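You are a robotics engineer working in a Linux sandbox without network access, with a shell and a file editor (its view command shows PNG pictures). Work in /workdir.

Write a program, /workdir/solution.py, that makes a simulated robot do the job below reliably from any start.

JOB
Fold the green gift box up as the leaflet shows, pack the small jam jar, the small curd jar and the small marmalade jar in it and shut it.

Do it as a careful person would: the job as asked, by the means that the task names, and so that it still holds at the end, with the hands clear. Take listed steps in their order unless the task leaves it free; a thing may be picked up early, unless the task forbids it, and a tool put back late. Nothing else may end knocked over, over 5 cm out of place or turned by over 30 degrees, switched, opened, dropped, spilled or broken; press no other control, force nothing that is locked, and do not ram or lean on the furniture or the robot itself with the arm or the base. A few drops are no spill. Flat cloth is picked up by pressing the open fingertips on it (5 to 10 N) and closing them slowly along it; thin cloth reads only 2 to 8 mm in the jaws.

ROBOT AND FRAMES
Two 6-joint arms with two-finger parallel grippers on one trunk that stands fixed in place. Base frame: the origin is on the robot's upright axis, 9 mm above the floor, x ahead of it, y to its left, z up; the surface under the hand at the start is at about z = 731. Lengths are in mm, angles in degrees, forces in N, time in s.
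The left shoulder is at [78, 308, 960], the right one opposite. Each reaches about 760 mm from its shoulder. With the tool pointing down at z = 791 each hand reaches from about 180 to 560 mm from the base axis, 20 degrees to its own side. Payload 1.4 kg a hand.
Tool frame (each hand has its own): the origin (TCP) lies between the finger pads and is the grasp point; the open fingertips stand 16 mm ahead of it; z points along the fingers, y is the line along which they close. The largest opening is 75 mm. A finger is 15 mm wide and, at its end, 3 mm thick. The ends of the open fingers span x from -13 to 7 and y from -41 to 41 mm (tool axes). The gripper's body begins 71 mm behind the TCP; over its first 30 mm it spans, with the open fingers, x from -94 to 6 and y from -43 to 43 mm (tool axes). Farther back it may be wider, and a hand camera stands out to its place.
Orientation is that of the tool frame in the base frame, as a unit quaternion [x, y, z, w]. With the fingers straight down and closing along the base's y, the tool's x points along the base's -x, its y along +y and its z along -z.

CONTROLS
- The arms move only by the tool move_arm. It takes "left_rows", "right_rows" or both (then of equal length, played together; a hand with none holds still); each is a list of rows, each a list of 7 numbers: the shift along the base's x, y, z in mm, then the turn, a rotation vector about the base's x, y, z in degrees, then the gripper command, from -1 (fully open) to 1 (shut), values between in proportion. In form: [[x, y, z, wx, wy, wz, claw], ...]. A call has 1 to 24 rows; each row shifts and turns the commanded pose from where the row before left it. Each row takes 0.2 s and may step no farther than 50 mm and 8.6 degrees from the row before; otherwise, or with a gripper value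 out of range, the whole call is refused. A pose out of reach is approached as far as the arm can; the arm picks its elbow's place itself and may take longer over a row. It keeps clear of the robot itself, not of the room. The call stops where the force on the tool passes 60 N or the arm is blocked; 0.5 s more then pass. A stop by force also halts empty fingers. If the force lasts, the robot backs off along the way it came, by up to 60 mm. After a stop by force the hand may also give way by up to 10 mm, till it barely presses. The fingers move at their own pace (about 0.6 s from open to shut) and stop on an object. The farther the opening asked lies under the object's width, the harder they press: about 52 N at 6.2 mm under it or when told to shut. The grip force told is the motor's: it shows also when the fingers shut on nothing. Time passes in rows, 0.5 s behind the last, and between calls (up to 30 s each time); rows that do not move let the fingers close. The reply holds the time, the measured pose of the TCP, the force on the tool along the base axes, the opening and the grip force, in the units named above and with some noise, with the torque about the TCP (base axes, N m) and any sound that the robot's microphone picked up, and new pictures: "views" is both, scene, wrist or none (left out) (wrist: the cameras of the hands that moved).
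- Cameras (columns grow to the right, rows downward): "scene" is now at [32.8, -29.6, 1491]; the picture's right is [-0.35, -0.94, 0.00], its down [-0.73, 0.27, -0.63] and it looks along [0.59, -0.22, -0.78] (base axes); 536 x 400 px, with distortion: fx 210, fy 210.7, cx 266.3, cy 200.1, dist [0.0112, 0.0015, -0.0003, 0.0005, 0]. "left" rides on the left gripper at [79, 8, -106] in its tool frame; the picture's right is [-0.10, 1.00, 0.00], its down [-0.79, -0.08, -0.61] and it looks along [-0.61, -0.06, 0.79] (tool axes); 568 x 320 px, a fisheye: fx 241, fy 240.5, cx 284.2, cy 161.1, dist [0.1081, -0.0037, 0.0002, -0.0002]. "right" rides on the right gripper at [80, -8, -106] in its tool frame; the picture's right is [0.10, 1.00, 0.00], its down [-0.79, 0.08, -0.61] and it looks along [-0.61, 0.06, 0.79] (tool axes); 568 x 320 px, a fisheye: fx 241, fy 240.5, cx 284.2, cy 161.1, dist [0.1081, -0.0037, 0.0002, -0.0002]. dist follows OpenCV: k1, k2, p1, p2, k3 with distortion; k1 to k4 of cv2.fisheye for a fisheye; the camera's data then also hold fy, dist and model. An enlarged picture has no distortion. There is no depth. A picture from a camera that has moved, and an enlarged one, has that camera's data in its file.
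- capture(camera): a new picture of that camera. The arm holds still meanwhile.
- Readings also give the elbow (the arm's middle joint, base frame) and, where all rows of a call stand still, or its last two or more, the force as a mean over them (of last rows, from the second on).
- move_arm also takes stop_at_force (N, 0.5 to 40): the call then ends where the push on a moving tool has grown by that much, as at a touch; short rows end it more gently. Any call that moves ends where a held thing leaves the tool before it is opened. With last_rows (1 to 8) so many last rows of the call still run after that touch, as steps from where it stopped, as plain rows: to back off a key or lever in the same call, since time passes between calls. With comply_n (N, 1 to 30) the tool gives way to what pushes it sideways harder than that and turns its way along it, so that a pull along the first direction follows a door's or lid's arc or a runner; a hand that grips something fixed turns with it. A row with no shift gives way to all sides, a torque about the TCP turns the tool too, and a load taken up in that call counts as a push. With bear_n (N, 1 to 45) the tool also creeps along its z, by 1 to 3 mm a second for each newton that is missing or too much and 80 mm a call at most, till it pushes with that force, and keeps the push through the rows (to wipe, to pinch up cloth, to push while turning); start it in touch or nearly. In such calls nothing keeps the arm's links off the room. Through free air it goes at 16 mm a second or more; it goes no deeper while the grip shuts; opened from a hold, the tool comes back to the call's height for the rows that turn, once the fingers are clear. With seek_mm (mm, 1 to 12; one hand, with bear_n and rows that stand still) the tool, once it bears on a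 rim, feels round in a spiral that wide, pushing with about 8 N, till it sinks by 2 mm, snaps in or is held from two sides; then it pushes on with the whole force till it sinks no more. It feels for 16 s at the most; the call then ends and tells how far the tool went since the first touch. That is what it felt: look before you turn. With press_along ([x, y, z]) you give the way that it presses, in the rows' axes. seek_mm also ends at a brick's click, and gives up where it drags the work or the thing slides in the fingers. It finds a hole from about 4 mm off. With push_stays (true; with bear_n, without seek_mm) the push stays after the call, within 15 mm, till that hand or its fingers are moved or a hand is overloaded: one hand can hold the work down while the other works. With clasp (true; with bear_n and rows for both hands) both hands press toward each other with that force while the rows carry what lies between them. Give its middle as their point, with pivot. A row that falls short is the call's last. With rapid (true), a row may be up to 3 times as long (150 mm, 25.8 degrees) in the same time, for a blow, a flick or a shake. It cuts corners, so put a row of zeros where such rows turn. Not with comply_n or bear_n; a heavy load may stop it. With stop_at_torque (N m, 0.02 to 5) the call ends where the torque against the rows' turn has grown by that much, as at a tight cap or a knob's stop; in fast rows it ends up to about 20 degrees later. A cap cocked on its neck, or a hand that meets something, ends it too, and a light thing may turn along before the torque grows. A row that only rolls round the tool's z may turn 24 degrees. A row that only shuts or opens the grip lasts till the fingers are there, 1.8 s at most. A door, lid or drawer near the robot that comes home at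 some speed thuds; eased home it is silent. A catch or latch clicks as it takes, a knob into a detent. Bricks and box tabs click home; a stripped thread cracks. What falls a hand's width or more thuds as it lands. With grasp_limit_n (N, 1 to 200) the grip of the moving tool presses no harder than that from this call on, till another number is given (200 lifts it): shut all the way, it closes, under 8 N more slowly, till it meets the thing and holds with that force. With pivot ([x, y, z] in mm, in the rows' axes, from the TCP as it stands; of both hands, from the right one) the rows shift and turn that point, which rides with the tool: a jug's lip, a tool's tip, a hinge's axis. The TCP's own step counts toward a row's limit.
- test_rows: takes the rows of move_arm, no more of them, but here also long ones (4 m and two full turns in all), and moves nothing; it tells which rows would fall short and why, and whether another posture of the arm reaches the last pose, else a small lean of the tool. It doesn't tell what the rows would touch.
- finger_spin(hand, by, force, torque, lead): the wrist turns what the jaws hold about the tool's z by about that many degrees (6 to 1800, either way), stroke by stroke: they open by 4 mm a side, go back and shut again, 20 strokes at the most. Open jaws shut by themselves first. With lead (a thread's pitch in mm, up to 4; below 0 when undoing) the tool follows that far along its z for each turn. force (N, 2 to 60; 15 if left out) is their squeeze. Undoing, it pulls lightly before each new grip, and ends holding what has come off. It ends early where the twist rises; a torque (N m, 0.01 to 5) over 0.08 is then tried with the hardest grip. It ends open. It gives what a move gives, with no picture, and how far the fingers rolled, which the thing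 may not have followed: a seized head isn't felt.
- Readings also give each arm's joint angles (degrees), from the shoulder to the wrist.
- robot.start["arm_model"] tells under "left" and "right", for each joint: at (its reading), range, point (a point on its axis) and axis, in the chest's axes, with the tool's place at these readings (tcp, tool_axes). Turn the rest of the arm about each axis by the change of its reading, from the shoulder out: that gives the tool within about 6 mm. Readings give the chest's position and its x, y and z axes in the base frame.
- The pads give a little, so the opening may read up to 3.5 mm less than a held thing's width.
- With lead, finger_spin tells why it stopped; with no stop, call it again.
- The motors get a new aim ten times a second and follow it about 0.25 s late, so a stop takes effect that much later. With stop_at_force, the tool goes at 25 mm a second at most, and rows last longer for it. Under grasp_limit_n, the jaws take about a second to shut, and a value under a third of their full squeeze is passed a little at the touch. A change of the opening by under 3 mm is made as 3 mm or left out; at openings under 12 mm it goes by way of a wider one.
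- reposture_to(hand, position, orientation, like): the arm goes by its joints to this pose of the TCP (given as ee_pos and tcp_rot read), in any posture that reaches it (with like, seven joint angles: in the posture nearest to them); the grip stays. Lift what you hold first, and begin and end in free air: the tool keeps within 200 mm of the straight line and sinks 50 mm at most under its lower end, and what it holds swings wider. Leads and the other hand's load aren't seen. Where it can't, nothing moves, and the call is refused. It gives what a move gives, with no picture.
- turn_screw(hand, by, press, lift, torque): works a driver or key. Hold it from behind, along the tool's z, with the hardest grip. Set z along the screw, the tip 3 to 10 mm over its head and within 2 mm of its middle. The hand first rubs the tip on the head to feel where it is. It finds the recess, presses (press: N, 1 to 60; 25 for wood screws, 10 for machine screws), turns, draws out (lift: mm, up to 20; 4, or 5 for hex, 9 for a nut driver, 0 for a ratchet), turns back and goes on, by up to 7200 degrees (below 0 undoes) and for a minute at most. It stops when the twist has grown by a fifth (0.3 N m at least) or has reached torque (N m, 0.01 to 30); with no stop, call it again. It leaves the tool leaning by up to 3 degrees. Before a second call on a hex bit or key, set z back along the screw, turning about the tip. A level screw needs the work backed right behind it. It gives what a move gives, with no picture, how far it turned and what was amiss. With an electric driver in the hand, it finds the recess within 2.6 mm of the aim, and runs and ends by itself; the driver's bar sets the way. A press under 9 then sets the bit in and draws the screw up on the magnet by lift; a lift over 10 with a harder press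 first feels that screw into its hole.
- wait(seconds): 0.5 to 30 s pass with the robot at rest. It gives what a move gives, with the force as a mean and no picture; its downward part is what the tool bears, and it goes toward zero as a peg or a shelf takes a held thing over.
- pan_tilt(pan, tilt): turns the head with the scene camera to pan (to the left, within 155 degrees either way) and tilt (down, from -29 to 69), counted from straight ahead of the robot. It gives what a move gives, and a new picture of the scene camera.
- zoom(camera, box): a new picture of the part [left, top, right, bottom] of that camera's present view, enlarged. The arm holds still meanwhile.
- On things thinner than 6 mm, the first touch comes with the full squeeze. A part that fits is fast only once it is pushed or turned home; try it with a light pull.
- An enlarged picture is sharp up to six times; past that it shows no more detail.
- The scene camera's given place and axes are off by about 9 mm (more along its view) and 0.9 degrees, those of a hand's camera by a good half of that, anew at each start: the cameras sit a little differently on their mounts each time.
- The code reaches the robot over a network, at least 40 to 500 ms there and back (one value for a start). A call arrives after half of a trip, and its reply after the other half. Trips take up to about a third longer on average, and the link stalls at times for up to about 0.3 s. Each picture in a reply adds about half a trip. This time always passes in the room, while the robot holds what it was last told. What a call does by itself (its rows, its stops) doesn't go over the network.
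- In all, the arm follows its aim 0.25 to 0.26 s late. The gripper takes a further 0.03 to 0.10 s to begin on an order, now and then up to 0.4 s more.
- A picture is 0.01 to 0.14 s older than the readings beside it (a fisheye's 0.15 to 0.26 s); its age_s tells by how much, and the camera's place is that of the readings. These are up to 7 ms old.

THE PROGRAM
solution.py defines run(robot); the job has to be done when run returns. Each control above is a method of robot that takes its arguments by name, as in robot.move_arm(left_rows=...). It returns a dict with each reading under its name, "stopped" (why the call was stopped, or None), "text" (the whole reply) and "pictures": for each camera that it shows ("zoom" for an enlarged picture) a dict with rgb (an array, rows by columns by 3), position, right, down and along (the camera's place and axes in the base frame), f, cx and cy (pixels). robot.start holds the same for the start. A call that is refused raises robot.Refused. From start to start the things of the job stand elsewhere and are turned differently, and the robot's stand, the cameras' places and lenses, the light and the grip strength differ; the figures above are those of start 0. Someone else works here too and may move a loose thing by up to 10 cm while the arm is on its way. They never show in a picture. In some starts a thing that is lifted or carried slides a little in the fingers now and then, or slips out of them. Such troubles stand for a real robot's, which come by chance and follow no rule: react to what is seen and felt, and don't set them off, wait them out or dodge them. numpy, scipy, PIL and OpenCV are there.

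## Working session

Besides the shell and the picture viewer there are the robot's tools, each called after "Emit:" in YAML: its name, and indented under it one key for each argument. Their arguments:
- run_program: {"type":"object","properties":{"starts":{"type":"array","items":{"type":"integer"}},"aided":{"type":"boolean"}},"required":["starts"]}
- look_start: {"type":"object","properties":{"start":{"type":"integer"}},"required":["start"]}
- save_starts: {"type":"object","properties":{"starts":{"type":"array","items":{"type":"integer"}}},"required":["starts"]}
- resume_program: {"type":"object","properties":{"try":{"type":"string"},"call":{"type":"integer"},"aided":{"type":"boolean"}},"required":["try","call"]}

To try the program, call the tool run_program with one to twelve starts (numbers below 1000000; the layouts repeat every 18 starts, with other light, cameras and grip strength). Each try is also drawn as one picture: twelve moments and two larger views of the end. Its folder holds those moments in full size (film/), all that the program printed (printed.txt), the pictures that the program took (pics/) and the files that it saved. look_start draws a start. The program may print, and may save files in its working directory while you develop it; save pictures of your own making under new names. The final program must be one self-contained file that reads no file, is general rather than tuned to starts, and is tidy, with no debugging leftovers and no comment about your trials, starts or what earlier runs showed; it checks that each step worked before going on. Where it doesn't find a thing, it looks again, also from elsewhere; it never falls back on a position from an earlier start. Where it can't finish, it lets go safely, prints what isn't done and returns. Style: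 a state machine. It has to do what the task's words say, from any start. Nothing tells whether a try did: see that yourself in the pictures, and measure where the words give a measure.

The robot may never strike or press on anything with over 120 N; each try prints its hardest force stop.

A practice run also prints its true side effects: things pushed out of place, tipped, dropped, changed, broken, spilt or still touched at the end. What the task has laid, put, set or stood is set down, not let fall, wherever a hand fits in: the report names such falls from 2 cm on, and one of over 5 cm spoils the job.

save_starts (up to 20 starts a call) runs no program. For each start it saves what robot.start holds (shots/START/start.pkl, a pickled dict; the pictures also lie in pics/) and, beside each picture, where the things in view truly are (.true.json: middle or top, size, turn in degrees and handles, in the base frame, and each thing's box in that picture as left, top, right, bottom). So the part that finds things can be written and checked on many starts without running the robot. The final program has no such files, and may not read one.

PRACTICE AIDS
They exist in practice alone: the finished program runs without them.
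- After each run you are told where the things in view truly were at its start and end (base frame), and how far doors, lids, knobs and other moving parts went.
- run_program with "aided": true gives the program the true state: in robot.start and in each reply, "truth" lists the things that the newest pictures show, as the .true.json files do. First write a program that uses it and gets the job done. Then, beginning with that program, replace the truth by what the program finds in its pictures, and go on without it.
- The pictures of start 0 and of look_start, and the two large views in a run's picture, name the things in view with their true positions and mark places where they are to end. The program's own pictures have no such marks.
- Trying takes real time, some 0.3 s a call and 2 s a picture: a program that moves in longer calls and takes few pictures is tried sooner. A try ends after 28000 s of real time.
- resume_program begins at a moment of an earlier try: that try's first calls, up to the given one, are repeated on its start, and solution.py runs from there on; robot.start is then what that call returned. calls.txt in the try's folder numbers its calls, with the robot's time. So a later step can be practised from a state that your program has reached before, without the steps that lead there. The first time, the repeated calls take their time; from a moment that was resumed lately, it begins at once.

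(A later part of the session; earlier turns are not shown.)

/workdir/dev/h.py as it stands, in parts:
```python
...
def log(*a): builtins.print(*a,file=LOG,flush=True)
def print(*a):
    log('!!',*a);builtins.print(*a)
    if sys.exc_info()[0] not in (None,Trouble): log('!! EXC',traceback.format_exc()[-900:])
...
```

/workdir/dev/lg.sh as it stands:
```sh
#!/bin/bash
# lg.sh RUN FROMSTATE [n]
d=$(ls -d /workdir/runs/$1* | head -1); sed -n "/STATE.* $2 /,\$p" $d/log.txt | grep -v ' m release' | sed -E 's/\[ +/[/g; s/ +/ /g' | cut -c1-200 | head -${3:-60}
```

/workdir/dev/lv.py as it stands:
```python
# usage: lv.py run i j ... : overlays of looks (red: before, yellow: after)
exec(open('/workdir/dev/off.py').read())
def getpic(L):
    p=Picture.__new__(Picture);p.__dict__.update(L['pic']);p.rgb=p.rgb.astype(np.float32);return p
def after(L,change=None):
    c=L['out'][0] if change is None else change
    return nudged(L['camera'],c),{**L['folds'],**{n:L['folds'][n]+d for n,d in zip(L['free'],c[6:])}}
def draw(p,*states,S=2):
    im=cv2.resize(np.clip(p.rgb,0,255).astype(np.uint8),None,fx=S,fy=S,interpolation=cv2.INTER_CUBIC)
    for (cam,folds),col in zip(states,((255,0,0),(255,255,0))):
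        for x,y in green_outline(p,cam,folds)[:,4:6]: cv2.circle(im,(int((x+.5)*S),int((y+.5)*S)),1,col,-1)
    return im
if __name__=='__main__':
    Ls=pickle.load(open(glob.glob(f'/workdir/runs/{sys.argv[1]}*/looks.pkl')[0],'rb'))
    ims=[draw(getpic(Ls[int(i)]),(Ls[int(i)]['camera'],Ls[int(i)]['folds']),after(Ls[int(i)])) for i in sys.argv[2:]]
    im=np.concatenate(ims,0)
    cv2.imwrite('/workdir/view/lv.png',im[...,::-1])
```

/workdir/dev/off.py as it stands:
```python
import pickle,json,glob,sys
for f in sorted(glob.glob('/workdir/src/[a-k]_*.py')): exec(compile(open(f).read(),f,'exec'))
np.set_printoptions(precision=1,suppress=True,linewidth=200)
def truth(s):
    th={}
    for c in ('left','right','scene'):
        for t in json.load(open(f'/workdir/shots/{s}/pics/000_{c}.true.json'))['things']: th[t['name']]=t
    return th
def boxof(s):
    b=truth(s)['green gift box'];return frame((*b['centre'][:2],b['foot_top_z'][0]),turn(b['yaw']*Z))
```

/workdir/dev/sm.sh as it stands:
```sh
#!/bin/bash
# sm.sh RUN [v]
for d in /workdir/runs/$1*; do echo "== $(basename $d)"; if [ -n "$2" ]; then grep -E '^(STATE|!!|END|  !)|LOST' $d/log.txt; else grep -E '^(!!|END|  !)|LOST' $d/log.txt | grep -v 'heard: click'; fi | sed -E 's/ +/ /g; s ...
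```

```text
truly, parts that move: green gift box left inner wall turns from 90 (shut) to 0 (open) degrees: -0 at the start, -0 to 112.4 on the way, 64.3 at the end; green gift box left wall top turns from 90 (shut) to 0 (open) degrees: -0 at the start, -0.2 to 68.2 on the way, 17.1 at the end; green gift box left outer wall turns from 90 (shut) to 0 (open) degrees: -0 at the start, -0 to 90.4 on the way, 43.3 at the end; green gift box left front ear turns from 90 (shut) to 0 (open) degrees: -0 at the start, -75.2 to 172 on the way, 83.5 at the end; green gift box lid turns from 90 (shut) to 0 (open) degrees: -0 at the start, -57.4 to 6.4 on the way, -35.9 at the end; green gift box right lid wing turns from 90 (shut) to 0 (open) degrees: 0 at the start, -0.1 to 0.1 on the way, -0.1 at the end; green gift box tuck flap turns from 90 (shut) to 0 (open) degrees: -0 at the start, -0 to 24.6 on the way, 7.7 at the end; green gift box left back ear turns from 90 (shut) to 0 (open) degrees: 0 at the start, -36.9 to 155.2 on the way, 67.7 at the end
Trying to roll the left side wall in: the left outer panel stands at 52 degrees.
Trying to roll the left side wall in: the left hand has missed the card.
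Trying to roll the left side wall in: the box doesn't look as it should.
Trying to find the box again: the box doesn't look as it should.
Trying to find the box again: the box doesn't look as it should.
Trying to find the box again: the box doesn't look as it should.
Trying to find the box again: the box doesn't look as it should.

start 76: the program ran to its end; ended at 1302 s after 597 calls; force stops 0; side effects: none; picture: runs/161_start76/film.png
truly, at the start (base frame, mm): green gift box middle [460.0, -85.0, 741.0], turned -89.0 degrees; small jam jar middle [441.0, 240.0, 760.0], turned -112.0 degrees; green gift box inside top [464.0, -85.0, 743.0], turned -89.0 degrees; small curd jar middle [686.0, 20.0, 760.0], turned 138.0 degrees; small marmalade jar middle [667.0, -355.0, 760.0], turned 85.0 degrees; green gift box left front ear middle [376.0, 25.0, 741.0], turned to 0.0 degrees (shut 90.0, open 0.0); green gift box right front ear middle [382.0, -200.0, 741.0], turned to 0.0 degrees (shut 90.0, open 0.0); green gift box left wall top middle [456.0, 74.0, 741.0], turned to 0.0 degrees (shut 90.0, open 0.0); green gift box left inner wall middle [456.0, 108.0, 741.0], turned to 0.0 degrees (shut 90.0, open 0.0); green gift box left outer wall middle [457.0, 40.0, 741.0], turned to 0.0 degrees (shut 90.0, open 0.0); green gift box front wall middle [378.0, -88.0, 741.0], turned to 0.0 degrees (shut 90.0, open 0.0); green gift box right outer wall middle [464.0, -210.0, 741.0], turned to 0.0 degrees (shut 90.0, open 0.0); green gift box right wall top middle [464.0, -245.0, 741.0], turned to 0.0 degrees (shut 90.0, open 0.0); green gift box right inner wall middle [465.0, -279.0, 741.0], turned to 0.0 degrees (shut 90.0, open 0.0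); green gift box left back ear middle [539.0, 29.0, 741.0], turned to 0.0 degrees (shut 90.0, open 0.0); green gift box right back ear middle [545.0, -196.0, 741.0], turned to 0.0 degrees (shut 90.0, open 0.0)
truly, at the end (base frame, mm): green gift box middle [422.0, -9.0, 741.0], turned -90.0 degrees; small jam jar middle [420.0, 43.0, 763.0], turned 170.0 degrees; green gift box inside top [426.0, -9.0, 743.0], turned -90.0 degrees; small curd jar middle [410.0, -6.0, 763.0], turned 73.0 degrees; small marmalade jar middle [422.0, -60.0, 763.0], turned -180.0 degrees; green gift box right wall top middle [422.0, -99.0, 804.0], turned to 93.7 degrees (shut 90.0, open 0.0); green gift box right front ear middle [393.0, -99.0, 772.0], turned to 89.4 degrees (shut 90.0, open 0.0); green gift box left wall top middle [423.0, 81.0, 804.0], turned to 94.1 degrees (shut 90.0, open 0.0); green gift box right outer wall middle [422.0, -102.0, 773.0], turned to 89.6 degrees (shut 90.0, open 0.0); green gift box left front ear middle [394.0, 81.0, 772.0], turned to 89.4 degrees (shut 90.0, open 0.0); green gift box right inner wall middle [422.0, -95.0, 773.0], turned to 85.6 degrees (shut 90.0, open 0.0); green gift box right lid wing middle [423.0, -91.0, 779.0], turned to 89.0 degrees (shut 90.0, open 0.0); green gift box left outer wall middle [423.0, 85.0, 773.0], turned to 89.6 degrees (shut 90.0, open 0.0)
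truly, parts that move: green gift box left front ear turns from 90 (shut) to 0 (open) degrees: 0 at the start, -77.3 to 171.9 on the way, 89.4 at the end; green gift box right front ear turns from 90 (shut) to 0 (open) degrees: 0 at the start, -77.3 to 172 on the way, 89.4 at the end; green gift box left wall top turns from 90 (shut) to 0 (open) degrees: 0 at the start, 0 to 94.1 on the way, 94.1 at the end; green gift box left inner wall turns from 90 (shut) to 0 (open) degrees: 0 at the start, 0 to 102.6 on the way, 85.3 at the end; green gift box left outer wall turns from 90 (shut) to 0 (open) degrees: 0 at the start, 0 to 90.4 on the way, 89.6 at the end; green gift box front wall turns from 90 (shut) to 0 (open) degrees: 0 at the start, 0 to 161.1 on the way, 89.2 at the end; green gift box right outer wall turns from 90 (shut) to 0 (open) degrees: 0 at the start, 0 to 90.4 on the way, 89.6 at the end; green gift box right wall top turns from 90 (shut) to 0 (open) degrees: 0 at the start, 0 to 99.1 on the way, 93.7 at the end

start 97: the program ran to its end; ended at 1247 s after 599 calls; force stops 0; side effects: none; picture: runs/161_start97/film.png
truly, at the start (base frame, mm): green gift box middle [508.0, 75.0, 745.0], turned 138.0 degrees; small jam jar middle [387.0, 382.0, 764.0], turned -139.0 degrees; green gift box inside top [505.0, 72.0, 747.0], turned 138.0 degrees; small curd jar middle [610.0, 376.0, 764.0], turned -162.0 degrees; small marmalade jar middle [662.0, -124.0, 764.0], turned -164.0 degrees; green gift box right lid wing middle [320.0, 22.0, 745.0], turned to 0.0 degrees (shut 90.0, open 0.0); green gift box right inner wall middle [363.0, 204.0, 745.0], turned to -0.0 degrees (shut 90.0, open 0.0); green gift box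 right wall top middle [388.0, 182.0, 745.0], turned to -0.0 degrees (shut 90.0, open 0.0); green gift box tuck flap middle [347.0, -106.0, 745.0], turned to -0.0 degrees (shut 90.0, open 0.0); green gift box lid middle [398.0, -48.0, 745.0], turned to -0.0 degrees (shut 90.0, open 0.0); green gift box right back ear middle [369.0, 89.0, 745.0], turned to 0.0 degrees (shut 90.0, open 0.0); green gift box right outer wall middle [414.0, 158.0, 745.0], turned to -0.0 degrees (shut 90.0, open 0.0); green gift box right front ear middle [478.0, 211.0, 745.0], turned to -0.0 degrees (shut 90.0, open 0.0); green gift box back wall middle [452.0, 13.0, 745.0], turned to -0.0 degrees (shut 90.0, open 0.0); green gift box left lid wing middle [477.0, -117.0, 745.0], turned to 0.0 degrees (shut 90.0, open 0.0); green gift box front wall middle [563.0, 137.0, 745.0], turned to 0.0 degrees (shut 90.0, open 0.0)
truly, at the end (base frame, mm): green gift box middle [418.0, 17.0, 745.0], turned -92.0 degrees; small jam jar middle [427.0, 62.0, 767.0], turned 122.0 degrees; green gift box inside top [422.0, 17.0, 747.0], turned -92.0 degrees; small curd jar middle [411.0, 20.0, 767.0], turned 99.0 degrees; green gift box left wall top middle [421.0, 107.0, 808.0], turned to 93.5 degrees (shut 90.0, open 0.0); green gift box left front ear middle [392.0, 108.0, 776.0], turned to 89.4 degrees (shut 90.0, open 0.0); green gift box left outer wall middle [421.0, 110.0, 777.0], turned to 89.6 degrees (shut 90.0, open 0.0); green gift box left inner wall middle [421.0, 103.0, 777.0], turned to 85.8 degrees (shut 90.0, open 0.0); green gift box right wall top middle [415.0, -73.0, 808.0], turned to 93.9 degrees (shut 90.0, open 0.0); green gift box left lid wing middle [422.0, 99.0, 783.0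], turned to 89.0 degrees (shut 90.0, open 0.0); green gift box right front ear middle [386.0, -72.0, 776.0], turned to 89.4 degrees (shut 90.0, open 0.0)
truly, parts that move: green gift box right lid wing turns from 90 (shut) to 0 (open) degrees: 0 at the start, 0 to 148.2 on the way, 89 at the end; green gift box right inner wall turns from 90 (shut) to 0 (open) degrees: -0 at the start, -0.2 to 106.2 on the way, 85.4 at the end; green gift box right wall top turns from 90 (shut) to 0 (open) degrees: -0 at the start, -0.4 to 94 on the way, 93.9 at the end; green gift box tuck flap turns from 90 (shut) to 0 (open) degrees: -0 at the start, -0 to 133.2 on the way, 88.1 at the end; green gift box lid turns from 90 (shut) to 0 (open) degrees: -0 at the start, -71.5 to 91.5 on the way, 91.5 at the end; green gift box right back ear turns from 90 (shut) to 0 (open) degrees: 0 at the start, -77.4 to 171.9 on the way, 89.5 at the end; green gift box right outer wall turns from 90 (shut) to 0 (open) degrees: -0 at the start, -1.8 to 90.4 on the way, 89.6 at the end; green gift box right front ear turns from 90 (shut) to 0 (open) degrees: -0 at the start, -77.8 to 172 on the way, 89.4 at the end
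Trying to stand the jars aside: the left hand holds no jar.
Trying to slide the blank within reach: a finger has lost its corner.
Trying to slide the blank within reach: a finger has lost its corner.

start 77: the program ran to its end; ended at 2278 s after 1195 calls; force stops 0; side effects: none; picture: runs/161_start77/film.png
truly, at the start (base frame, mm): green gift box middle [425.0, 128.0, 737.0], turned 39.0 degrees; small jam jar middle [357.0, 434.0, 755.0], turned 6.0 degrees; green gift box inside top [422.0, 131.0, 738.0], turned 39.0 degrees; small curd jar middle [539.0, 411.0, 755.0], turned 66.0 degrees; small marmalade jar middle [448.0, -106.0, 755.0], turned -112.0 degrees; green gift box left inner wall middle [274.0, 7.0, 737.0], turned to -0.0 degrees (shut 90.0, open 0.0); green gift box left wall top middle [300.0, 28.0, 737.0], turned to -0.0 degrees (shut 90.0, open 0.0); green gift box left outer wall middle [327.0, 50.0, 737.0], turned to -0.0 degrees (shut 90.0, open 0.0); green gift box left front ear middle [388.0, -6.0, 737.0], turned to -0.0 degrees (shut 90.0, open 0.0); green gift box left back ear middle [286.0, 121.0, 737.0], turned to 0.0 degrees (shut 90.0, open 0.0); green gift box left lid wing middle [240.0, 190.0, 737.0], turned to 0.0 degrees (shut 90.0, open 0.0); green gift box lid middle [321.0, 256.0, 737.0], turned to -0.0 degrees (shut 90.0, open 0.0); green gift box tuck flap middle [273.0, 317.0, 737.0], turned to -0.0 degrees (shut 90.0, open 0.0); green gift box front wall middle [477.0, 64.0, 737.0], turned to 0.0 degrees (shut 90.0, open 0.0); green gift box back wall middle [372.0, 193.0, 737.0], turned to -0.0 degrees (shut 90.0, open 0.0); green gift box right lid wing middle [403.0, 322.0, 737.0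], turned to 0.0 degrees (shut 90.0, open 0.0)
truly, at the end (base frame, mm): green gift box middle [464.0, 11.0, 737.0], turned -68.0 degrees; small jam jar middle [456.0, 46.0, 758.0], turned -86.0 degrees; small curd jar middle [456.0, 1.0, 758.0], turned -15.0 degrees; small marmalade jar middle [485.0, -33.0, 758.0], turned -30.0 degrees; green gift box tuck flap middle [415.0, -10.0, 847.0], turned to 63.7 degrees (shut 90.0, open 0.0); green gift box left lid wing middle [431.0, 86.0, 811.0], turned to 88.6 degrees (shut 90.0, open 0.0); green gift box left wall top middle [430.0, 94.0, 800.0], turned to 94.0 degrees (shut 90.0, open 0.0); green gift box lid middle [475.0, 15.0, 830.0], turned to 53.0 degrees (shut 90.0, open 0.0); green gift box right lid wing middle [494.0, -67.0, 811.0], turned to 88.2 degrees (shut 90.0, open 0.0); green gift box left outer wall middle [429.0, 97.0, 769.0], turned to 89.6 degrees (shut 90.0, open 0.0); green gift box left inner wall middle [431.0, 91.0, 769.0], turned to 85.3 degrees (shut 90.0, open 0.0); green gift box left front ear middle [404.0, 83.0, 767.0], turned to 89.5 degrees (shut 90.0, open 0.0); green gift box right wall top middle [499.0, -73.0, 800.0], turned to 92.2 degrees (shut 90.0, open 0.0); green gift box front wall middle [417.0, -9.0, 768.0], turned to 90.6 degrees (shut 90.0, open 0.0); green gift box right inner wall middle [497.0, -69.0, 769.0], turned to 87.2 degrees (shut 90.0, open 0.0); green gift box right outer wall middle [500.0, -76.0, 769.0], turned to 89.6 degrees (shut 90.0, open 0.0)
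truly, parts that move: green gift box left inner wall turns from 90 (shut) to 0 (open) degrees: -0 at the start, -0 to 109.9 on the way, 85.3 at the end; green gift box left wall top turns from 90 (shut) to 0 (open) degrees: -0 at the start, -0 to 94.1 on the way, 94 at the end; green gift box left outer wall turns from 90 (shut) to 0 (open) degrees: -0 at the start, -0 to 90.4 on the way, 89.6 at the end; green gift box left front ear turns from 90 (shut) to 0 (open) degrees: -0 at the start, -76.6 to 172 on the way, 89.5 at the end; green gift box left back ear turns from 90 (shut) to 0 (open) degrees: 0 at the start, -37.8 to 158.1 on the way, 89.5 at the end; green gift box left lid wing turns from 90 (shut) to 0 (open) degrees: 0 at the start, -3.8 to 149.1 on the way, 88.6 at the end; green gift box lid turns from 90 (shut) to 0 (open) degrees: -0 at the start, -58.2 to 86.4 on the way, 53 at the end; green gift box tuck flap turns from 90 (shut) to 0 (open) degrees: -0 at the start, -0 to 123.7 on the way, 63.7 at the end
Trying to lift the blank's edges off the table: the box doesn't look as it should.
Trying to lift the blank's edges off the table: the front panel stands at 5 degrees.
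Trying to fold the ears in: the right front ear panel stands at 7 degrees.
Trying to lower the lid with its wings inside: the lid panel stands at 40 degrees.
Trying to tuck the flap in: the flap has stayed outside.
Trying to tuck the flap in: the flap wouldn't pass inside the front wall.
Trying to tuck the flap in: the flap has stayed outside.
Trying to tuck the flap in: the flap wouldn't pass inside the front wall.
```

```bash
cd /workdir; dev/sm.sh 161_start59 v; dev/lg.sh 161_start59 LEFT_ROLL | cut -c1-190 | head -60; sed -n '/leaflet step 4/,$p' src/h_walls.py
```

```text
== 161_start59
STATE 0 SURVEY box 425 128 39 
STATE 8 CLEAR box 425 128 39 jam[357, 434, 755] cur[539, 411, 755] mar[448, -106, 755]
STATE 25 PLACE box 425 128 39 jam[357, 434, 755] cur[539, 411, 755] mar[626, -274, 755]
STATE 123 EDGES box 385 0 -173 
STATE 243 FRONT box 385 2 -173 flap=10
STATE 257 BACK box 385 2 -173 front=84 lfe=-37 rfe=-37
STATE 280 TURN box 385 3 -173 front=79 flap=8 back=84 lid=-36 lfe=-33 lbe=-37 rfe=-35 rbe=-37
STATE 290 EARS box 422 -5 -90 front=84 rfe=-35 back=81 lid=-36 rbe=-37 lfe=-33 flap=8
STATE 337 SIDES box 422 -5 -90 lbe=80 rfe=89 front=66 lfe=89 rbe=87 back=62
STATE 368 LEFT_ROLL box 416 -5 -88 rfe=89 lt=3 front=85 rbe=87 ro=36 lo=37 lfe=89 lbe=80
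!! roll the left side wall in: the left outer panel stands at 52 degrees.
STATE 406 RECOVER box 406 -5 -86 rfe=89 li=65 front=85 rbe=87 ro=26 lt=38 lfe=89
STATE 409 TURN box 406 -5 -86 lt=38 li=65 ro=26 lo=52 rfe=89 lfe=89
STATE 409 SIDES box 406 -5 -86 lt=38 li=65 ro=26 lo=52 rfe=89 lfe=89
STATE 409 LEFT_ROLL box 406 -5 -86 lt=38 li=65 ro=26 lo=52 rfe=89 lfe=89
!! roll the left side wall in: the left hand has missed the card.
STATE 426 RECOVER box 406 -5 -85 li=65 lt=38 lid=-36 lbe=78 lfe=84 flap=8 lo=43 back=83 front=84
STATE 429 TURN box 406 -5 -85 lt=38 li=65 ro=28 rfe=89 lo=43 lfe=84
STATE 429 SIDES box 406 -5 -85 lt=38 li=65 ro=28 rfe=89 lo=43 lfe=84
STATE 429 LEFT_ROLL box 406 -5 -85 lt=38 li=65 ro=28 rfe=89 lo=43 lfe=84
 443 LOST pull_back_upright #103 [(2, 253), (35, 361)] box 410 -47 -95 t45 ro=43 lfe=84 li=64 rfe=89 rbe=86 lt=17 front=83 lo=42 lbe=68
!! roll the left side wall in: the box doesn't look as it should.
STATE 451 RECOVER box 410 -69 -96 t46 lfe=84 li=64 lt=17 rfe=89 lo=43 front=83 ro=34 lbe=68 rbe=86
 454 LOST search_box #105 [(37, 473), (42, 519), (40, 495), (32, 431), (42, 510), (36, 471), (40, 518), (42, 507), (32, 431), (44, 508)] box 410 -69 -96 t46 ro=34 rfe=89 
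!! find the box again: the box doesn't look as it should.
STATE 460 RECOVER box 410 -69 -96 t46 rfe=89 ro=34 rbe=86
 463 LOST search_box #115 [(23, 438), (31, 424), (25, 449), (21, 333), (25, 449), (20, 362), (29, 429), (26, 399), (23, 359), (26, 399)] box 410 -69 -96 t46 ro=34 rfe=89 
!! find the box again: the box doesn't look as it should.
STATE 469 RECOVER box 410 -69 -96 t46 rfe=89 ro=34 rbe=86 front=83
 472 LOST search_box #125 [(27, 81), (28, 91), (24, 77), (24, 77), (28, 91), (24, 75), (29, 92), (24, 75), (24, 75), (29, 92)] box 410 -69 -96 t46 ro=34 rfe=89 rbe=86 fro
!! find the box again: the box doesn't look as it should.
STATE 478 RECOVER box 410 -69 -96 t46 rfe=89 ro=34 rbe=86
 481 LOST search_box #135 [(70, 222), (67, 207), (69, 208), (49, 160), (49, 160), (70, 221), (68, 212), (56, 175), (49, 161), (49, 161)] box 410 -69 -96 t46 ro=34 rfe=89 
!! find the box again: the box doesn't look as it should.
END 487 None box 410 -69 -96 t46 rfe=89 ro=34 rbe=86 cpu 304
STATE 368 LEFT_ROLL box 416 -5 -88 rfe=89 lt=3 front=85 rbe=87 ro=36 lo=37 lfe=89 lbe=80
 369 m finish_side L[-190 -16 155] lag[0 1 0] F[-1 0 1] w0.0 R[188 -13 156] lag[2 -2 -1] F[0 0 0] w30.5
 370 m pull_back_upright L[-96 14 102] lag[1 3 2] F[0 0 0] w32.5
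 371 look pull_back_upright l #83 283/297 err[-1.1 4.2] -0.9 front=85/85 back=66/67 lbe=80/80
 372 m pull_back_upright L[-97 38 42] lag[1 -1 -3] F[0 0 -2] w32.5
 373 m pull_back_upright L[-94 39 40] lag[-1 -3 -1] F[0 0 -2] w32.5
 374 m pull_back_upright L[-97 35 35] lag[1 1 3] F[0 0 -1] w32.5
 375 m pull_back_upright L[-97 36 36] lag[2 0 3] F[0 0 0] w32.5
 376 m pull_back_upright L[-94 37 39] lag[-1 -1 0] F[0 0 0] w32.5
 377 m pull_back_upright L[-94 38 40] lag[-2 -2 -1] F[0 0 -1] w2.2
 378 m pull_back_upright L[-93 21 27] lag[12 1 1] F[1 -1 -16] w2.2
 379 m pull_back_upright L[-93 23 33] lag[3 2 -2] F[0 1 -4] w2.2
 380 m let_go L[-96 22 33] lag[2 0 0] F[0 0 0] w30.2
 381 m let_go L[-96 1 123] lag[3 1 0] F[0 0 1] w30.2
 382 look pull_back_upright l #84 306/371 err[-2.7 3.7] -0.9 front=86/84 back=83/84 lbe=80/80
 383 m roll_side L[-244 -6 128] lag[2 0 1] F[2 1 -1] w44.5
 384 m roll_side L[-190 -7 37] lag[0 0 -1] F[1 0 -1] w41.7
 385 m pinch_front R[45 -56 85] lag[0 0 -1] F[-1 0 -2] w36.4
 386 look pinch_front r #85 198/227 err[-3.6 4.4] -0.9 front=84/84 ro=35/26
 387 m pinch_front R[48 -58 39] lag[-3 1 0] F[-1 0 -2] w36.4
 388 m pinch_front R[47 -57 39] lag[-2 0 0] F[-1 0 -2] w2.5
 389 m hold_front R[49 -63 36] lag[-4 9 4] F[0 1 -14] w2.5
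 390 look roll_side l #86 173/205 err[3.6 4.3] -0.8 front=86/88 back=82/82 lo=36/36 lt=2/3 li=-1/1 ro=35/26
 391 m roll_side L[-78 -11 54] lag[0 9 5] F[2 1 -5] w51.5 R[48 -64 35] lag[-3 10 4] F[0 0 -13] w2.5
 392 look roll_side l #88 195/241 err[0. 3.4] -0.2 lbe=80/90 lo=90/90 lt=68/64 li=15/17 ro=34/26
 393 m roll_side L[-80 -4 9] lag[0 7 4] F[0 0 -3] w29.1 R[47 -61 35] lag[-2 7 4] F[1 0 -12] w2.5
 394 m roll_side L[-90 -1 9] lag[0 4 5] F[-1 0 3] w9.0 R[47 -62 35] lag[-2 8 4] F[1 0 -12] w2.5
 395 m roll_side L[-95 -2 7] lag[5 5 4] F[-7 0 -9] w9.0 R[49 -61 35] lag[-4 7 5] F[4 0 -12] w2.5
 396 m roll_side L[-100 -2 6] lag[6 5 -1] F[-8 1 -9] w19.0 R[50 -61 34] lag[-5 7 5] F[5 0 -12] w2.5
 397 m roll_side L[-90 3 88] lag[0 0 2] F[0 0 2] w29.7 R[48 -61 35] lag[-3 7 4] F[1 0 -12] w2.5
 398 look require_rolled l #89 202/242 err[-0.7 4.2] -0.1 lo=52/52 lt=36/38 li=67/65 ro=33/26
!! Trying to roll the left side wall in: the left outer panel stands at 52 degrees.
STATE 406 RECOVER box 406 -5 -86 rfe=89 li=65 front=85 rbe=87 ro=26 lt=38 lfe=89
 407 m search_box L[-452 -125 240] lag[2 0 0] F[0 0 0] w43.7 R[428 -184 239] lag[-1 0 1] F[0 0 3] w16.5
 409 look search_box s #91 463/518 err[-1.6 2.4] -0.6 back=78 lo=53/52 lt=34/38 li=66/65
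STATE 409 TURN box 406 -5 -86 lt=38 li=65 ro=26 lo=52 rfe=89 lfe=89
STATE 409 SIDES box 406 -5 -86 lt=38 li=65 ro=26 lo=52 rfe=89 lfe=89
STATE 409 LEFT_ROLL box 406 -5 -86 lt=38 li=65 ro=26 lo=52 rfe=89 lfe=89
 410 m finish_side L[-190 -16 153] lag[0 1 2] F[1 0 -1] w43.7 R[190 -13 155] lag[0 -2 0] F[-1 0 -1] w16.5
 411 m pull_back_upright L[-98 10 100] lag[2 -1 0] F[0 0 0] w31.4
 412 look pull_back_upright l #96 278/309 err[-1.5 2.7] -0.5 front=85/85 back=80/81 lbe=80/80
 413 m pull_back_upright L[-84 29 67] lag[-11 0 -33] F[1 5 -16] w31.6
 414 m pull_back_upright L[-85 29 66] lag[-11 -1 -32] F[1 7 -23] w31.6
 415 m pull_back_upright L[-85 30 66] lag[-10 -1 -31] F[1 9 -30] w31.4
 416 m pull_back_upright L[-87 29 61] lag[-8 0 -27] F[1 10 -34] w31.4
 417 m pull_back_upright L[-87 29 60] lag[-8 -1 -26] F[1 12 -39] w31.4
 418 m pull_back_upright L[-94 37 60] lag[-1 -8 -26] F[1 12 -38] w0.0
!! Trying to roll the left side wall in: the left hand has missed the card.
STATE 426 RECOVER box 406 -5 -85 li=65 lt=38 lid=-36 lbe=78 lfe=84 flap=8 lo=43 back=83 front=84
 427 m search_box L[-452 -128 241] lag[1 1 -1] F[0 0 -1] w14.0 R[426 -183 239] lag[2 2 1] F[0 0 0] w30.5
 429 look search_box s #97 456/495 err[-1.8 2.3] -1.3 lo=44/43 lt=36/38 li=65/65
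STATE 429 TURN box 406 -5 -85 lt=38 li=65 ro=28 rfe=89 lo=43 lfe=84
STATE 429 SIDES box 406 -5 -85 lt=38 li=65 ro=28 rfe=89 lo=43 lfe=84
STATE 429 LEFT_ROLL box 406 -5 -85 lt=38 li=65 ro=28 rfe=89 lo=43 lfe=84
 430 m finish_side L[-190 -13 154] lag[0 -2 1] F[1 0 -1] w14.0 R[192 -14 155] lag[-2 -1 0] F[-2 1 -2] w30.5
 431 m pull_back_upright L[-96 9 99] lag[0 -1 0] F[0 0 0] w31.6
 432 look pull_back_upright l #102 294/317 err[-0.8 1.8] -1.2 front=84/84 back=82/83 lbe=80/78
 433 m pull_back_upright L[-112 24 45] lag[17 3 -12] F[3 3 -9] w31.6
 434 m pull_back_upright L[-100 27 29] lag[5 0 4] F[3 0 -5] w31.9
 435 m pull_back_upright L[-100 27 30] lag[4 0 4] F[3 0 -3] w31.9
```

```bash
cd /workdir && grep -n "^# ---\|^def " src/h_walls.py; sed -n '/^def turn_box/,$p' src/h_walls.py
```

```text
3:# ---------------------------------------------------------------- leaflet step 2: front and back walls
10:def prise_up(rig, name, edge, squeeze, shove):
47:def lift_edge(job, name, edge):
60:def lift_edges(job):
67:def pusher(tip, elevation, lean):
72:def wall_stroke(side, steps, radius, drag=0.0):
83:def raise_front(job):
107:def pull_lid_up(rig, hand):
129:def crease_back(rig, hand, other):
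145:def raise_back(job):
164:def front_grip(hand, angle, x, lean):
168:def holding_front(pose, down, torque):
174:def pinch_front(rig, hand, x, lean):
186:def hold_front(rig, hand):
192:def carried(goal, start, target):
198:def drag_box(rig, target):
213:def shove_box(rig, target):
226:def turn_box(job):
235:# ---------------------------------------------------------------- leaflet step 3: ears
237:def fold_ear(rig, hand, wall, force):
275:def fold_ears(job):
288:# ---------------------------------------------------------------- leaflet steps 4 and 5: side walls
293:def side_panels(hand):
297:def require_rolled(rig, hand):
302:def raise_side(rig, hand):
338:def pull_back_upright(rig, hand):
366:def roll_side(rig, hand):
410:def lock_side(rig, hand):
423:def raise_sides(job):
435:def finish_side(rig, hand):
444:def roll_left_side(job):
448:def roll_right_side(job):
def turn_box(job):
    rig, target, lowered = job.rig, job.plan.facing, wings_inside(job.rig)
    if remoteness(rig.box, target) > (55 if lowered else 28):
        (shove_box if lowered else drag_box)(rig, target)
        rig.look("right", "front", "back", "lid")
        distance, angle = offset(rig.box, target)
        require(distance < 30 and angle < 10, "the box hasn't come round")


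# ---------------------------------------------------------------- leaflet step 3: ears

def fold_ear(rig, hand, wall, force):
    name, front = f"{hand} {wall} ear", wall == "front"
    sagged = 78 if rig.folds[f"{OTHER[hand]} {wall} ear"] < -20 else 64 if front else 56

    def outside(angle, push=0.0, gap=5, reach=34, lift=0):
        leaning_wall = min(rig.folds[wall], np.interp(angle, (40, 140), (95, sagged)))
        T = panel_frames({wall: leaning_wall, f"right {wall} ear": angle})[f"right {wall} ear"]
        tip = carry(T, (EAR_X + reach, -76 if front else 76, -gap)) + lift * Z
        if front:
            pose = hand_pose(tip, 32, (np.interp(angle, (90, 150), (22, 12)), -12))
        else:
            pose = hand_pose(tip, np.interp(angle, (20, 70), (60, 32)), (np.interp(angle, (20, 70), (34, 20)), -22))
        return sided(hand, Goal(pose, 0, push * T[:3, 2]))

    def under_wing(angle, dx, dy, z=13):
        x, y, _ = carry(panel_frames({wall: rig.folds[wall], "right back ear": angle})["right back ear"], (137, 72, 0))
        return sided(hand, Goal(hand_pose((x + dx, y + dy, z), 88, (52, -15)), 0))

    angle = rig.folds[name]
    hooked = not front and angle < 25
    rig.go(hand, *((under_wing(angle, 45, -50, 70), under_wing(angle, 30, 10, 22)) if hooked else
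                   (outside(angle + 25, 0, 0, 85, 70), outside(angle, 0, 5, 75))))
    rig.look(hand, wall, name, doubt=6)
    angle, hook = rig.folds[name], []
    if hooked:
        rig.go(hand, under_wing(angle, 15, 22, 16), under_wing(angle, -18, 22))
        hook, angle = [under_wing(angle, -18, 10), under_wing(max(angle, 0), -18, 8, 15)], max(angle, 0) + 25
    else:
        rig.go(hand, outside(angle, 0, 18, 65), outside(angle, 0, 18))
    rig.settle(hand, tolerance=2.5)
    rig.go(hand, *hook, *[outside(a, np.interp(a, (-35, 5, 158), (0, force, 3))) for a in np.linspace(angle, 158, 8)],
           speed=80, rest=1)
    rig.go(hand, outside(130, 1.3), outside(100), outside(70, 0, 8), outside(55, 0, 15, 45, 70), speed=110)
    rig.folds.update({name: 85, wall: sagged + 2})
    rig.look(hand, wall, name, doubt=7, otherwise=[{name: angle, wall: 82} for angle in (-25, 10, 45)])
    require_fold(rig, name, 74, 125)


def fold_ears(job):
    rig = job.rig
    for hand in ("right", "left"):
        other, walls = OTHER[hand], [wall for wall in ("front", "back") if rig.folds[f"{hand} {wall} ear"] < 74]
        if walls:
            rig.travel({hand: sided(hand, hand_pose((170, -60, 110), 60, (20, -10)))})
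            rig.travel({other: waypoint(rig, other, (-110 if hand == "right" else 110, -20, 150))})
            press(rig, other, sided(hand, hand_pose((-32, -3, 4), 90, (-17, -20))), 22)
            for wall in walls:
                fold_ear(rig, hand, wall, job.choice((1.2, 2, 2.8)))
            lift_off(rig, other, 110)


# ---------------------------------------------------------------- leaflet steps 4 and 5: side walls

SPRUNG_OPEN, LOCKED = (50, 38, 70), (90, 92, 88)  # folds of the outer wall, the wall top and the inner wall


def side_panels(hand):
    return [f"{hand} {name}" for name in ("outer", "top", "inner")]


def require_rolled(rig, hand):
    rig.look(hand, *side_panels(hand), otherwise=[dict(zip(side_panels(hand), SPRUNG_OPEN))])
    require_fold(rig, f"{hand} outer", 78, 102)


def raise_side(rig, hand):
    """The other hand lifts the box by its front wall, so that a finger gets under the side wall.

    The front wall is left leaning, which keeps its ear off the rising side.
    """
    other = OTHER[hand]

    def low(x):
        return sided(hand, hand_pose((x, -25, 9), 90, (48, -15)))

    def under(angles, reach, force, dip, lean):
        T = panel_frames(dict(zip(side_panels("right"), angles)))["right inner"]
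        pose = hand_pose(carry(T, (INNER_X + reach, -6, -3.5)), 90, lean)
        return sided(hand, Goal(pose, 0, -force * vec(cos(dip), 0, sin(dip))))

    rig.travel({hand: Goal(up(low(END_X + 25), 90), 0)})
    rig.go(hand, up(low(END_X + 25), 15))
    pinch_front(rig, other, 45, 22)
    grip = front_grip(other, 80, 45, 22)
    rig.go(other, holding_front(grip, 2, 0.04), up(front_grip(other, 72, 45, 22), 30))
    rig.folds["front"] = 80
    rig.go(hand, low(END_X + 25), low(END_X - 16), speed=100)
    rig.go(other, holding_front(grip, 2, 0.04), holding_front(grip, 14, 0.04), speed=80)
    require_card(rig, other)
    rig.go(hand, *[under(*step) for step in (
        ((15, 5, 5), 45, 0.4, -65, (48, -15)), ((40, 8, 8), 42, 0.7, -35, (50, -15)),
        ((62, 8, 6), 40, 1, -10, (52, -20)), ((84, 10, 8), 40, 1.3, 10, (52, -25)))], speed=100)
    rig.go(hand, *[under((angle, 4, 3), 40, 0, 0, (52, -20)) for angle in (62, 45, 28)])
    before = dict(rig.folds)
    rig.folds.update(zip(side_panels(hand), (40, 3, 2)))
    rig.expect_box(5, 2)
    rig.look(hand, *side_panels(hand), otherwise=[before])
    rig.go(hand, up(low(END_X + 25), 50), up(low(END_X + 15), 125), beside(hand))
    require_fold(rig, f"{hand} outer", 25, 80)


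def pull_back_upright(rig, hand):
    """Pulls the sagging back wall upright by its ear, which is turned in past the front ear."""
    name, upright = f"{hand} back ear", np.interp(rig.box[0, 3], (410, 470), (60, 42))

    def grip(wall, ear=90):
        T = panel_frames({"back": wall, "right back ear": ear})["right back ear"]
        return sided(hand, hand_pose(carry(T, (EAR_X + 29, HALF_Y + 28, BOARD / 2)), 90, (0, upright - wall)))

    def held(wall, down):
        pose = grip(wall, 108)
        return Goal(pose, None, -down * Z, X * (np.cross(HALF_Y * Y - pose[:3, 3], -down * Z)[0] / 1000 + 0.03))

    rig.go(hand, Goal(shifted(grip(rig.folds["back"], rig.folds[name]), 0, -20, 65), 32))
    rig.look(hand, "back", "front", name)
    pose = grip(rig.folds["back"], rig.folds[name])
    rig.go(hand, shifted(pose, 0, -15, 40), pose, speed=100)
    rig.settle(hand, tolerance=2)
    rig.go(hand, Goal(pose, 0), rest=2)
    require_card(rig, hand)
    rig.go(hand, *map(held, np.linspace(rig.folds["back"], 94, 4), (1, 4, 10, 16)), speed=80, rest=2)
    rig.go(hand, Goal(grip(86), push=-2 * Z), speed=80)
    rig.folds["back"] = 85
    let_go(rig, hand)
    rig.expect_box(5, 2)
    rig.look(hand, "back", "front", name)
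    require_fold(rig, "back", 79, 95)


def roll_side(rig, hand):
    """Rolls a raised side wall in between the open fingers, and slides its tab into the slot.

    Both fingers get under the wall before the other hand takes the front wall, whose ear may press it down.
    """
    other = OTHER[hand]

    def astride(x, z, lean, span, push=(0, 0), opening=None):
        """The outer fingertip is at (x, z). A level push aims at the holding hand, lest the box turn."""
        middle = vec(x - span / 2 * cos(lean), np.interp(lean, (30, 60), (3, -7)), z + span / 2 * sin(lean))
        pose = about(middle, lean * Y) @ hand_pose(middle, 90, (0, -22))
        return sided(hand, Goal(pose, opening or span, vec(push[0], 0.2 * min(0, push[0]), push[1])))

    def work(steps, **options):
        goals = [astride(*step) for step in steps]
        rig.move({hand: goals, other: [hold._replace(push=hold.push - 0.6 * goal.push[0] * X) for goal in goals]},
                 **options)

    rig.travel({hand: astride(255, 110, 55, 45)})
    rig.go(hand, astride(245, 22, 62, 40), astride(200, 18, 62, 40))
    hold_front(rig, other)
    hold = rig.goal[other]
    rig.look(hand, *side_panels(hand), "back", "front", doubt=4, otherwise=[{f"{hand} outer": 14}])
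    require_fold(rig, f"{hand} outer", 22, 80)
    work([(175, 25, 62, 45), (148, 42, 64, 62, (-1, 0)), (122, 50, 65, 70, (-1.5, -0.3)),
          (96, 47, 60, 65, (-2.8, -2.3)), (95, 40, 46, 51, (-2, -4.5))], speed=60, rest=1)
    rig.folds.update(zip(side_panels(hand), (90, 65, max(13, rig.folds[f"{hand} inner"] - 10))))
    rig.expect_box(6, 4)
    with contextlib.suppress(Trouble):
        rig.look(hand, *side_panels(hand))
    work([(95, 48, 30, 31, (-1.2, -7.5)), (95, 45, 14, 28, (-1, -7)), (95, 28, 4, 29, (-1, -5)),
          (95, 13, -3, 30, (-1, -3.5))], speed=60, rest=2)
    require(rig.lag(hand)[2] > -18, f"the {hand} inner wall doesn't go down")
    work([(95, 13, -3, 22, (-1, -1)), (95, 14, -2, 10, (0, 0), 8)], rest=2)
    work([(95, 12, -3, 10, (6, -10), 8)], speed=60, rest=2)
    work([(103, 6, -5, 18, (7.5, -7))], speed=20, rest=2)
    work([(103, 8, -2, 20), (105, 10, 0, 30), (105, 90, 0, 30)], speed=100)
    rig.folds.update(zip(side_panels(hand), (90, 80, 100)))
    rig.expect_box(5, 2)
    require_rolled(rig, hand)
    let_go(rig, other)
    rig.go(other, beside(other))


def lock_side(rig, hand):
    """Presses on a rolled wall, so that its tab clicks home."""
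    rim = sided(hand, hand_pose((85, 0, 66), 15, (0, -10)))
    rig.go(hand, Goal(up(rim, 30), 0), up(rim, 8))
    require_rolled(rig, hand)
    rig.settle(hand)
    rig.go(hand, Goal(rim, push=-2 * Z), Goal(rim, push=-15 * Z), speed=30, rest=1)
    lift_off(rig, hand, 60)
    rig.folds.update(zip(side_panels(hand), LOCKED))
    rig.folds.update({f"{hand} front ear": 90, f"{hand} back ear": 90}, front=89, back=89)
    require_rolled(rig, hand)


def raise_sides(job):
    rig = job.rig
    for hand in ("right", "left"):
        other = OTHER[hand]
        if rig.folds[f"{hand} outer"] < 25:
            raise_side(rig, hand)
            if hand == "left":
                rig.go(other, holding_front(front_grip(other, 92, 45, 22), 14, 0.07), speed=60, rest=1)
                rig.folds["front"] = 85
            let_go(rig, other)


def finish_side(rig, hand):
    if rig.folds[f"{hand} outer"] < 78:
        rig.travel({side: up(beside(side), 15) for side in HANDS})
        if rig.folds["back"] < 82:
            pull_back_upright(rig, hand)
        roll_side(rig, hand)
    lock_side(rig, hand)


def roll_left_side(job):
    finish_side(job.rig, "left")


def roll_right_side(job):
    finish_side(job.rig, "right")
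```

```bash
cd /workdir && for r in 161_start77 160_start113 161_start76 161_start119; do echo $r; dev/lg.sh $r LEFT_ROLL | grep -E "roll_side L.*R|look roll|click" | cut -c1-150; done; python3 dev/lv.py 161_start59 88 89
```

```text
161_start77
 857 look roll_side l #195 164/217 err[8.6 -6.1] -1.8 front=86/88 back=84/83 lo=38/35 lt=2/2 li=-0/1
 858 m roll_side L[-77 -12 52] lag[0 10 6] F[0 0 -2] w51.6 R[47 -66 35] lag[-2 12 5] F[-1 1 -13] w2.4
 859 look roll_side l #197 189/261 err[1.7 -8.4] -1.1 lbe=82/90 lo=91/90 lt=65/74 li=13/12
 860 m roll_side L[-79 -3 7] lag[-1 6 5] F[0 0 -2] w28.4 R[47 -60 35] lag[-2 6 5] F[0 0 -12] w2.4
 861 m roll_side L[-87 -1 8] lag[-3 4 6] F[-1 0 4] w8.8 R[48 -62 35] lag[-3 7 5] F[1 0 -12] w2.4
 862 m roll_side L[-92 -2 7] lag[2 5 5] F[-7 0 -8] w9.0 R[50 -62 34] lag[-5 7 6] F[4 0 -12] w2.4
 863 m roll_side L[-96 -2 6] lag[2 5 -1] F[-8 1 -9] w18.0 R[50 -62 34] lag[-5 8 6] F[5 0 -12] w2.4
 864 m roll_side L[-88 3 89] lag[-2 0 1] F[0 -1 2] w30.0 R[49 -61 34] lag[-4 7 5] F[0 0 -12] w2.4
 ! 874 heard: click
 886 look roll_side r #206 235/269 err[2. -6.1] -2.1 front=91/90 back=89 ro=36/36 rt=2/1 ri=0/1
 888 look roll_side r #208 212/248 err[-1.1 -4.7] -2.3 ro=90/90 rt=61/78 ri=9/11
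160_start113
 360 look roll_side l #86 186/224 err[2.3 16. ] -0.7 front=89/90 back=85/84 lo=38/36 lt=-1/1 li=-4/1
 361 m roll_side L[-77 -11 54] lag[0 9 5] F[1 1 -4] w50.8 R[48 -62 34] lag[-3 9 5] F[0 0 -12] w2.5
 362 look roll_side l #88 275/317 err[-2.9 13.7] -0.1 lbe=82/90 lo=91/90 lt=69/70 li=15/12
 363 m roll_side L[-79 -1 12] lag[-1 4 1] F[0 1 -4] w28.8 R[48 -59 34] lag[-3 6 5] F[1 -1 -11] w2.5
 ! 364 heard: click
 364 m roll_side L[-88 2 11] lag[-2 1 3] F[-1 0 2] w9.0 R[50 -59 35] lag[-5 6 5] F[1 0 -12] w2.5
 365 m roll_side L[-92 1 9] lag[2 2 2] F[-7 0 -9] w9.0 R[52 -58 34] lag[-7 6 6] F[4 0 -12] w2.5
 366 m roll_side L[-98 0 5] lag[4 3 0] F[-8 1 -8] w18.9 R[51 -59 34] lag[-6 6 6] F[5 0 -12] w2.5
 367 m roll_side L[-90 4 90] lag[0 -1 0] F[0 0 1] w30.4 R[49 -59 34] lag[-4 6 5] F[1 0 -12] w2.5
 386 look roll_side r #96 243/275 err[-1.5 15.8] -0.2 front=89/90 back=90 ro=36/36 rt=2/1 ri=1/1
 388 look roll_side r #98 286/298 err[-3.5 15.1] -0.1 ro=90/90 rt=69/67 ri=11/12
 ! 392 heard: click
161_start76
 346 look roll_side l #80 182/228 err[-1.3 3. ] -0.7 front=89/90 back=86/84 lo=38/36 lt=-0/1 li=-2/1
 347 m roll_side L[-76 -12 53] lag[-1 10 5] F[0 0 -3] w50.9 R[48 -61 36] lag[-3 8 3] F[-1 0 -13] w2.5
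 348 look roll_side l #82 245/279 err[-7.8 0.7] -0.0 lo=90/90 lt=69/72 li=15/11
 349 m roll_side L[-80 -4 11] lag[0 7 1] F[1 1 -4] w29.3 R[47 -57 36] lag[-2 4 4] F[0 0 -12] w2.5
 350 m roll_side L[-89 0 10] lag[-1 3 4] F[-1 0 3] w8.8 R[49 -58 36] lag[-4 5 4] F[0 0 -13] w2.5
 351 m roll_side L[-92 -3 8] lag[2 6 4] F[-7 1 -9] w8.8 R[51 -57 35] lag[-6 4 4] F[3 0 -13] w2.5
 ! 352 heard: click
 352 m roll_side L[-99 -6 4] lag[5 9 1] F[-8 2 -9] w19.1 R[50 -58 35] lag[-5 5 4] F[5 0 -13] w2.5
 353 m roll_side L[-91 3 90] lag[1 0 0] F[0 -1 2] w29.5 R[48 -58 35] lag[-3 5 4] F[0 0 -12] w2.5
 375 look roll_side r #90 240/254 err[-4.7 2.9] 0.0 front=89/90 back=89 ro=36/36 rt=2/1 ri=0/1
 377 look roll_side r #92 257/272 err[-8. 2.4] -0.9 ro=90/90 rt=73/75 ri=15/11
 ! 381 heard: click
161_start119
 295 look roll_side l #67 178/217 err[1.6 1.7] -0.8 front=89/89 back=84/84 lo=37/35 lt=-0/4 li=-1/1
 296 m roll_side L[-76 -12 55] lag[-1 10 3] F[2 1 -4] w51.1 R[49 -61 35] lag[-4 8 5] F[0 0 -12] w2.5
 297 look roll_side l #69 200/261 err[-2.7 -0.7] -0.8 lbe=80/90 lo=92/90 lt=67/68 li=14/12
 298 m roll_side L[-79 -4 16] lag[-1 7 -4] F[1 2 -8] w28.8 R[48 -59 34] lag[-3 5 5] F[1 0 -11] w2.5
 299 m roll_side L[-89 -1 18] lag[-1 4 -4] F[0 1 -2] w9.0 R[50 -58 34] lag[-5 5 5] F[1 0 -11] w2.5
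 300 m roll_side L[-92 -4 15] lag[2 7 -3] F[-6 2 -14] w9.4 R[52 -58 34] lag[-7 5 6] F[4 -1 -11] w2.5
 ! 301 heard: click
 301 m roll_side L[-98 -7 5] lag[4 10 0] F[-8 3 -10] w17.3 R[51 -59 34] lag[-6 5 6] F[6 -1 -11] w2.5
 302 m roll_side L[-90 4 90] lag[0 -1 0] F[0 -1 2] w30.2 R[49 -59 34] lag[-4 6 5] F[1 -1 -11] w2.5
 325 look roll_side r #79 183/217 err[-0.5 -1.2] -1.2 front=89/90 back=90/88 ro=37/35 rt=-0/1 ri=1/1
 327 look roll_side r #81 230/276 err[-4.1 0.3] -1.1 ro=90/90 rt=65/61 ri=9/12
 ! 331 heard: click
```

View /workdir/view/lv.png

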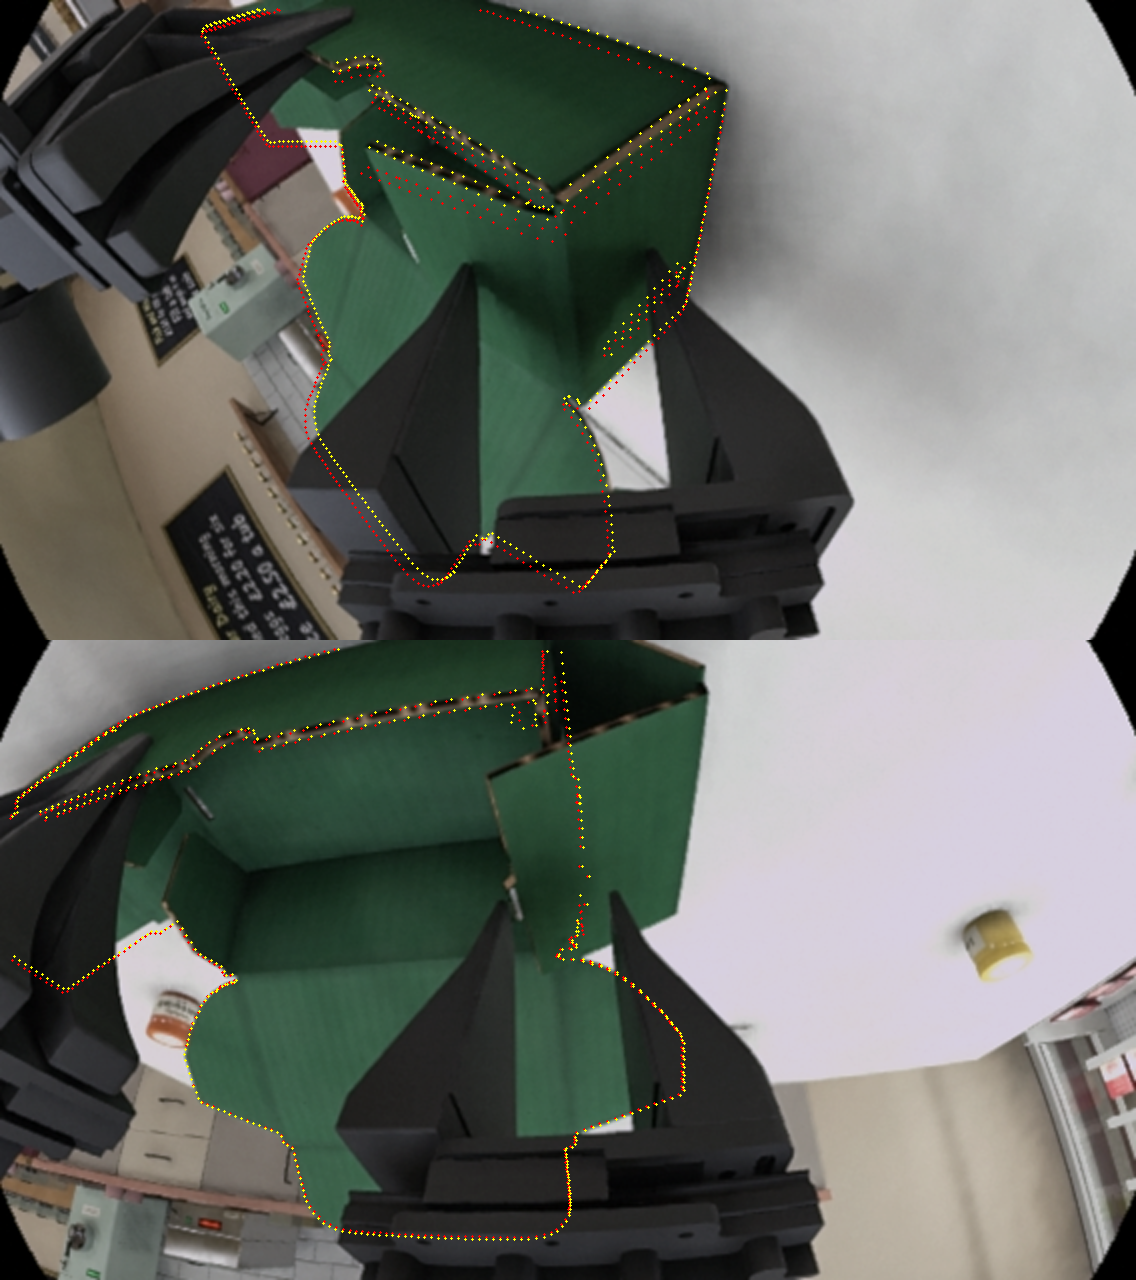

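```bash
cd /workdir && for d in runs/1[2-6]*; do [ -f $d/log.txt ] && grep -q "STATE 0 SURVEY" $d/log.txt && python3 - $d <<'E'
import sys,re
d=sys.argv[1];L=open(d+'/log.txt').read().split('\n');out=[]
for i,l in enumerate(L):
    m=re.search(r'look roll_side .*[lr]o=\d+/9\d.* [lr]t=(\d+)/(\d+)',l)
    if m:
        seg=L[i+1:i+9];k=[j for j,x in enumerate(seg) if 'require_rolled' in x]
        if not k: continue
        c=any('click' in x for x in seg[:k[0]]);t=re.search(r'[lr]t=(-?\d+)/(\d+)',seg[k[0]])
        out.append(f"{m[1]}/{m[2]}>"+('C' if c else t[2] if t else '?'))
if any('C' not in o for o in out): print(d[5:].replace('start',''),*out,end=' ; ')
E
done; echo; grep -l "outer panel stands at [45]" runs/1[1-6]*/log.txt
```

```text
143_100 70/74>80 65/79>C ; 143_95 64/70>41 ; 143_98 65/77>74 69/69>C ; 160_106 65/76>72 70/70>76 ; 160_107 66/67>76 65/61>80 ; 160_112 70/74>74 69/67>77 ; 160_114 65/72>72 70/70>76 ; 160_116 65/80>78 67/64>C ; 161_101 69/71>C 73/75>79 ; 161_117 65/75>77 70/70>C ; 161_120 63/61>74 69/67>C ; 161_121 70/74>73 68/66>76 ; 161_59 68/64>38 ; 161_77 65/74>72 61/78>77 ; 
runs/110_start13/log.txt
runs/114_start13/log.txt
runs/115_start13/log.txt
runs/117_start13/log.txt
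runs/140_start59/log.txt
runs/140_start77/log.txt
runs/140_start78/log.txt
runs/141_start78/log.txt
runs/143_start95/log.txt
runs/161_start59/log.txt
```

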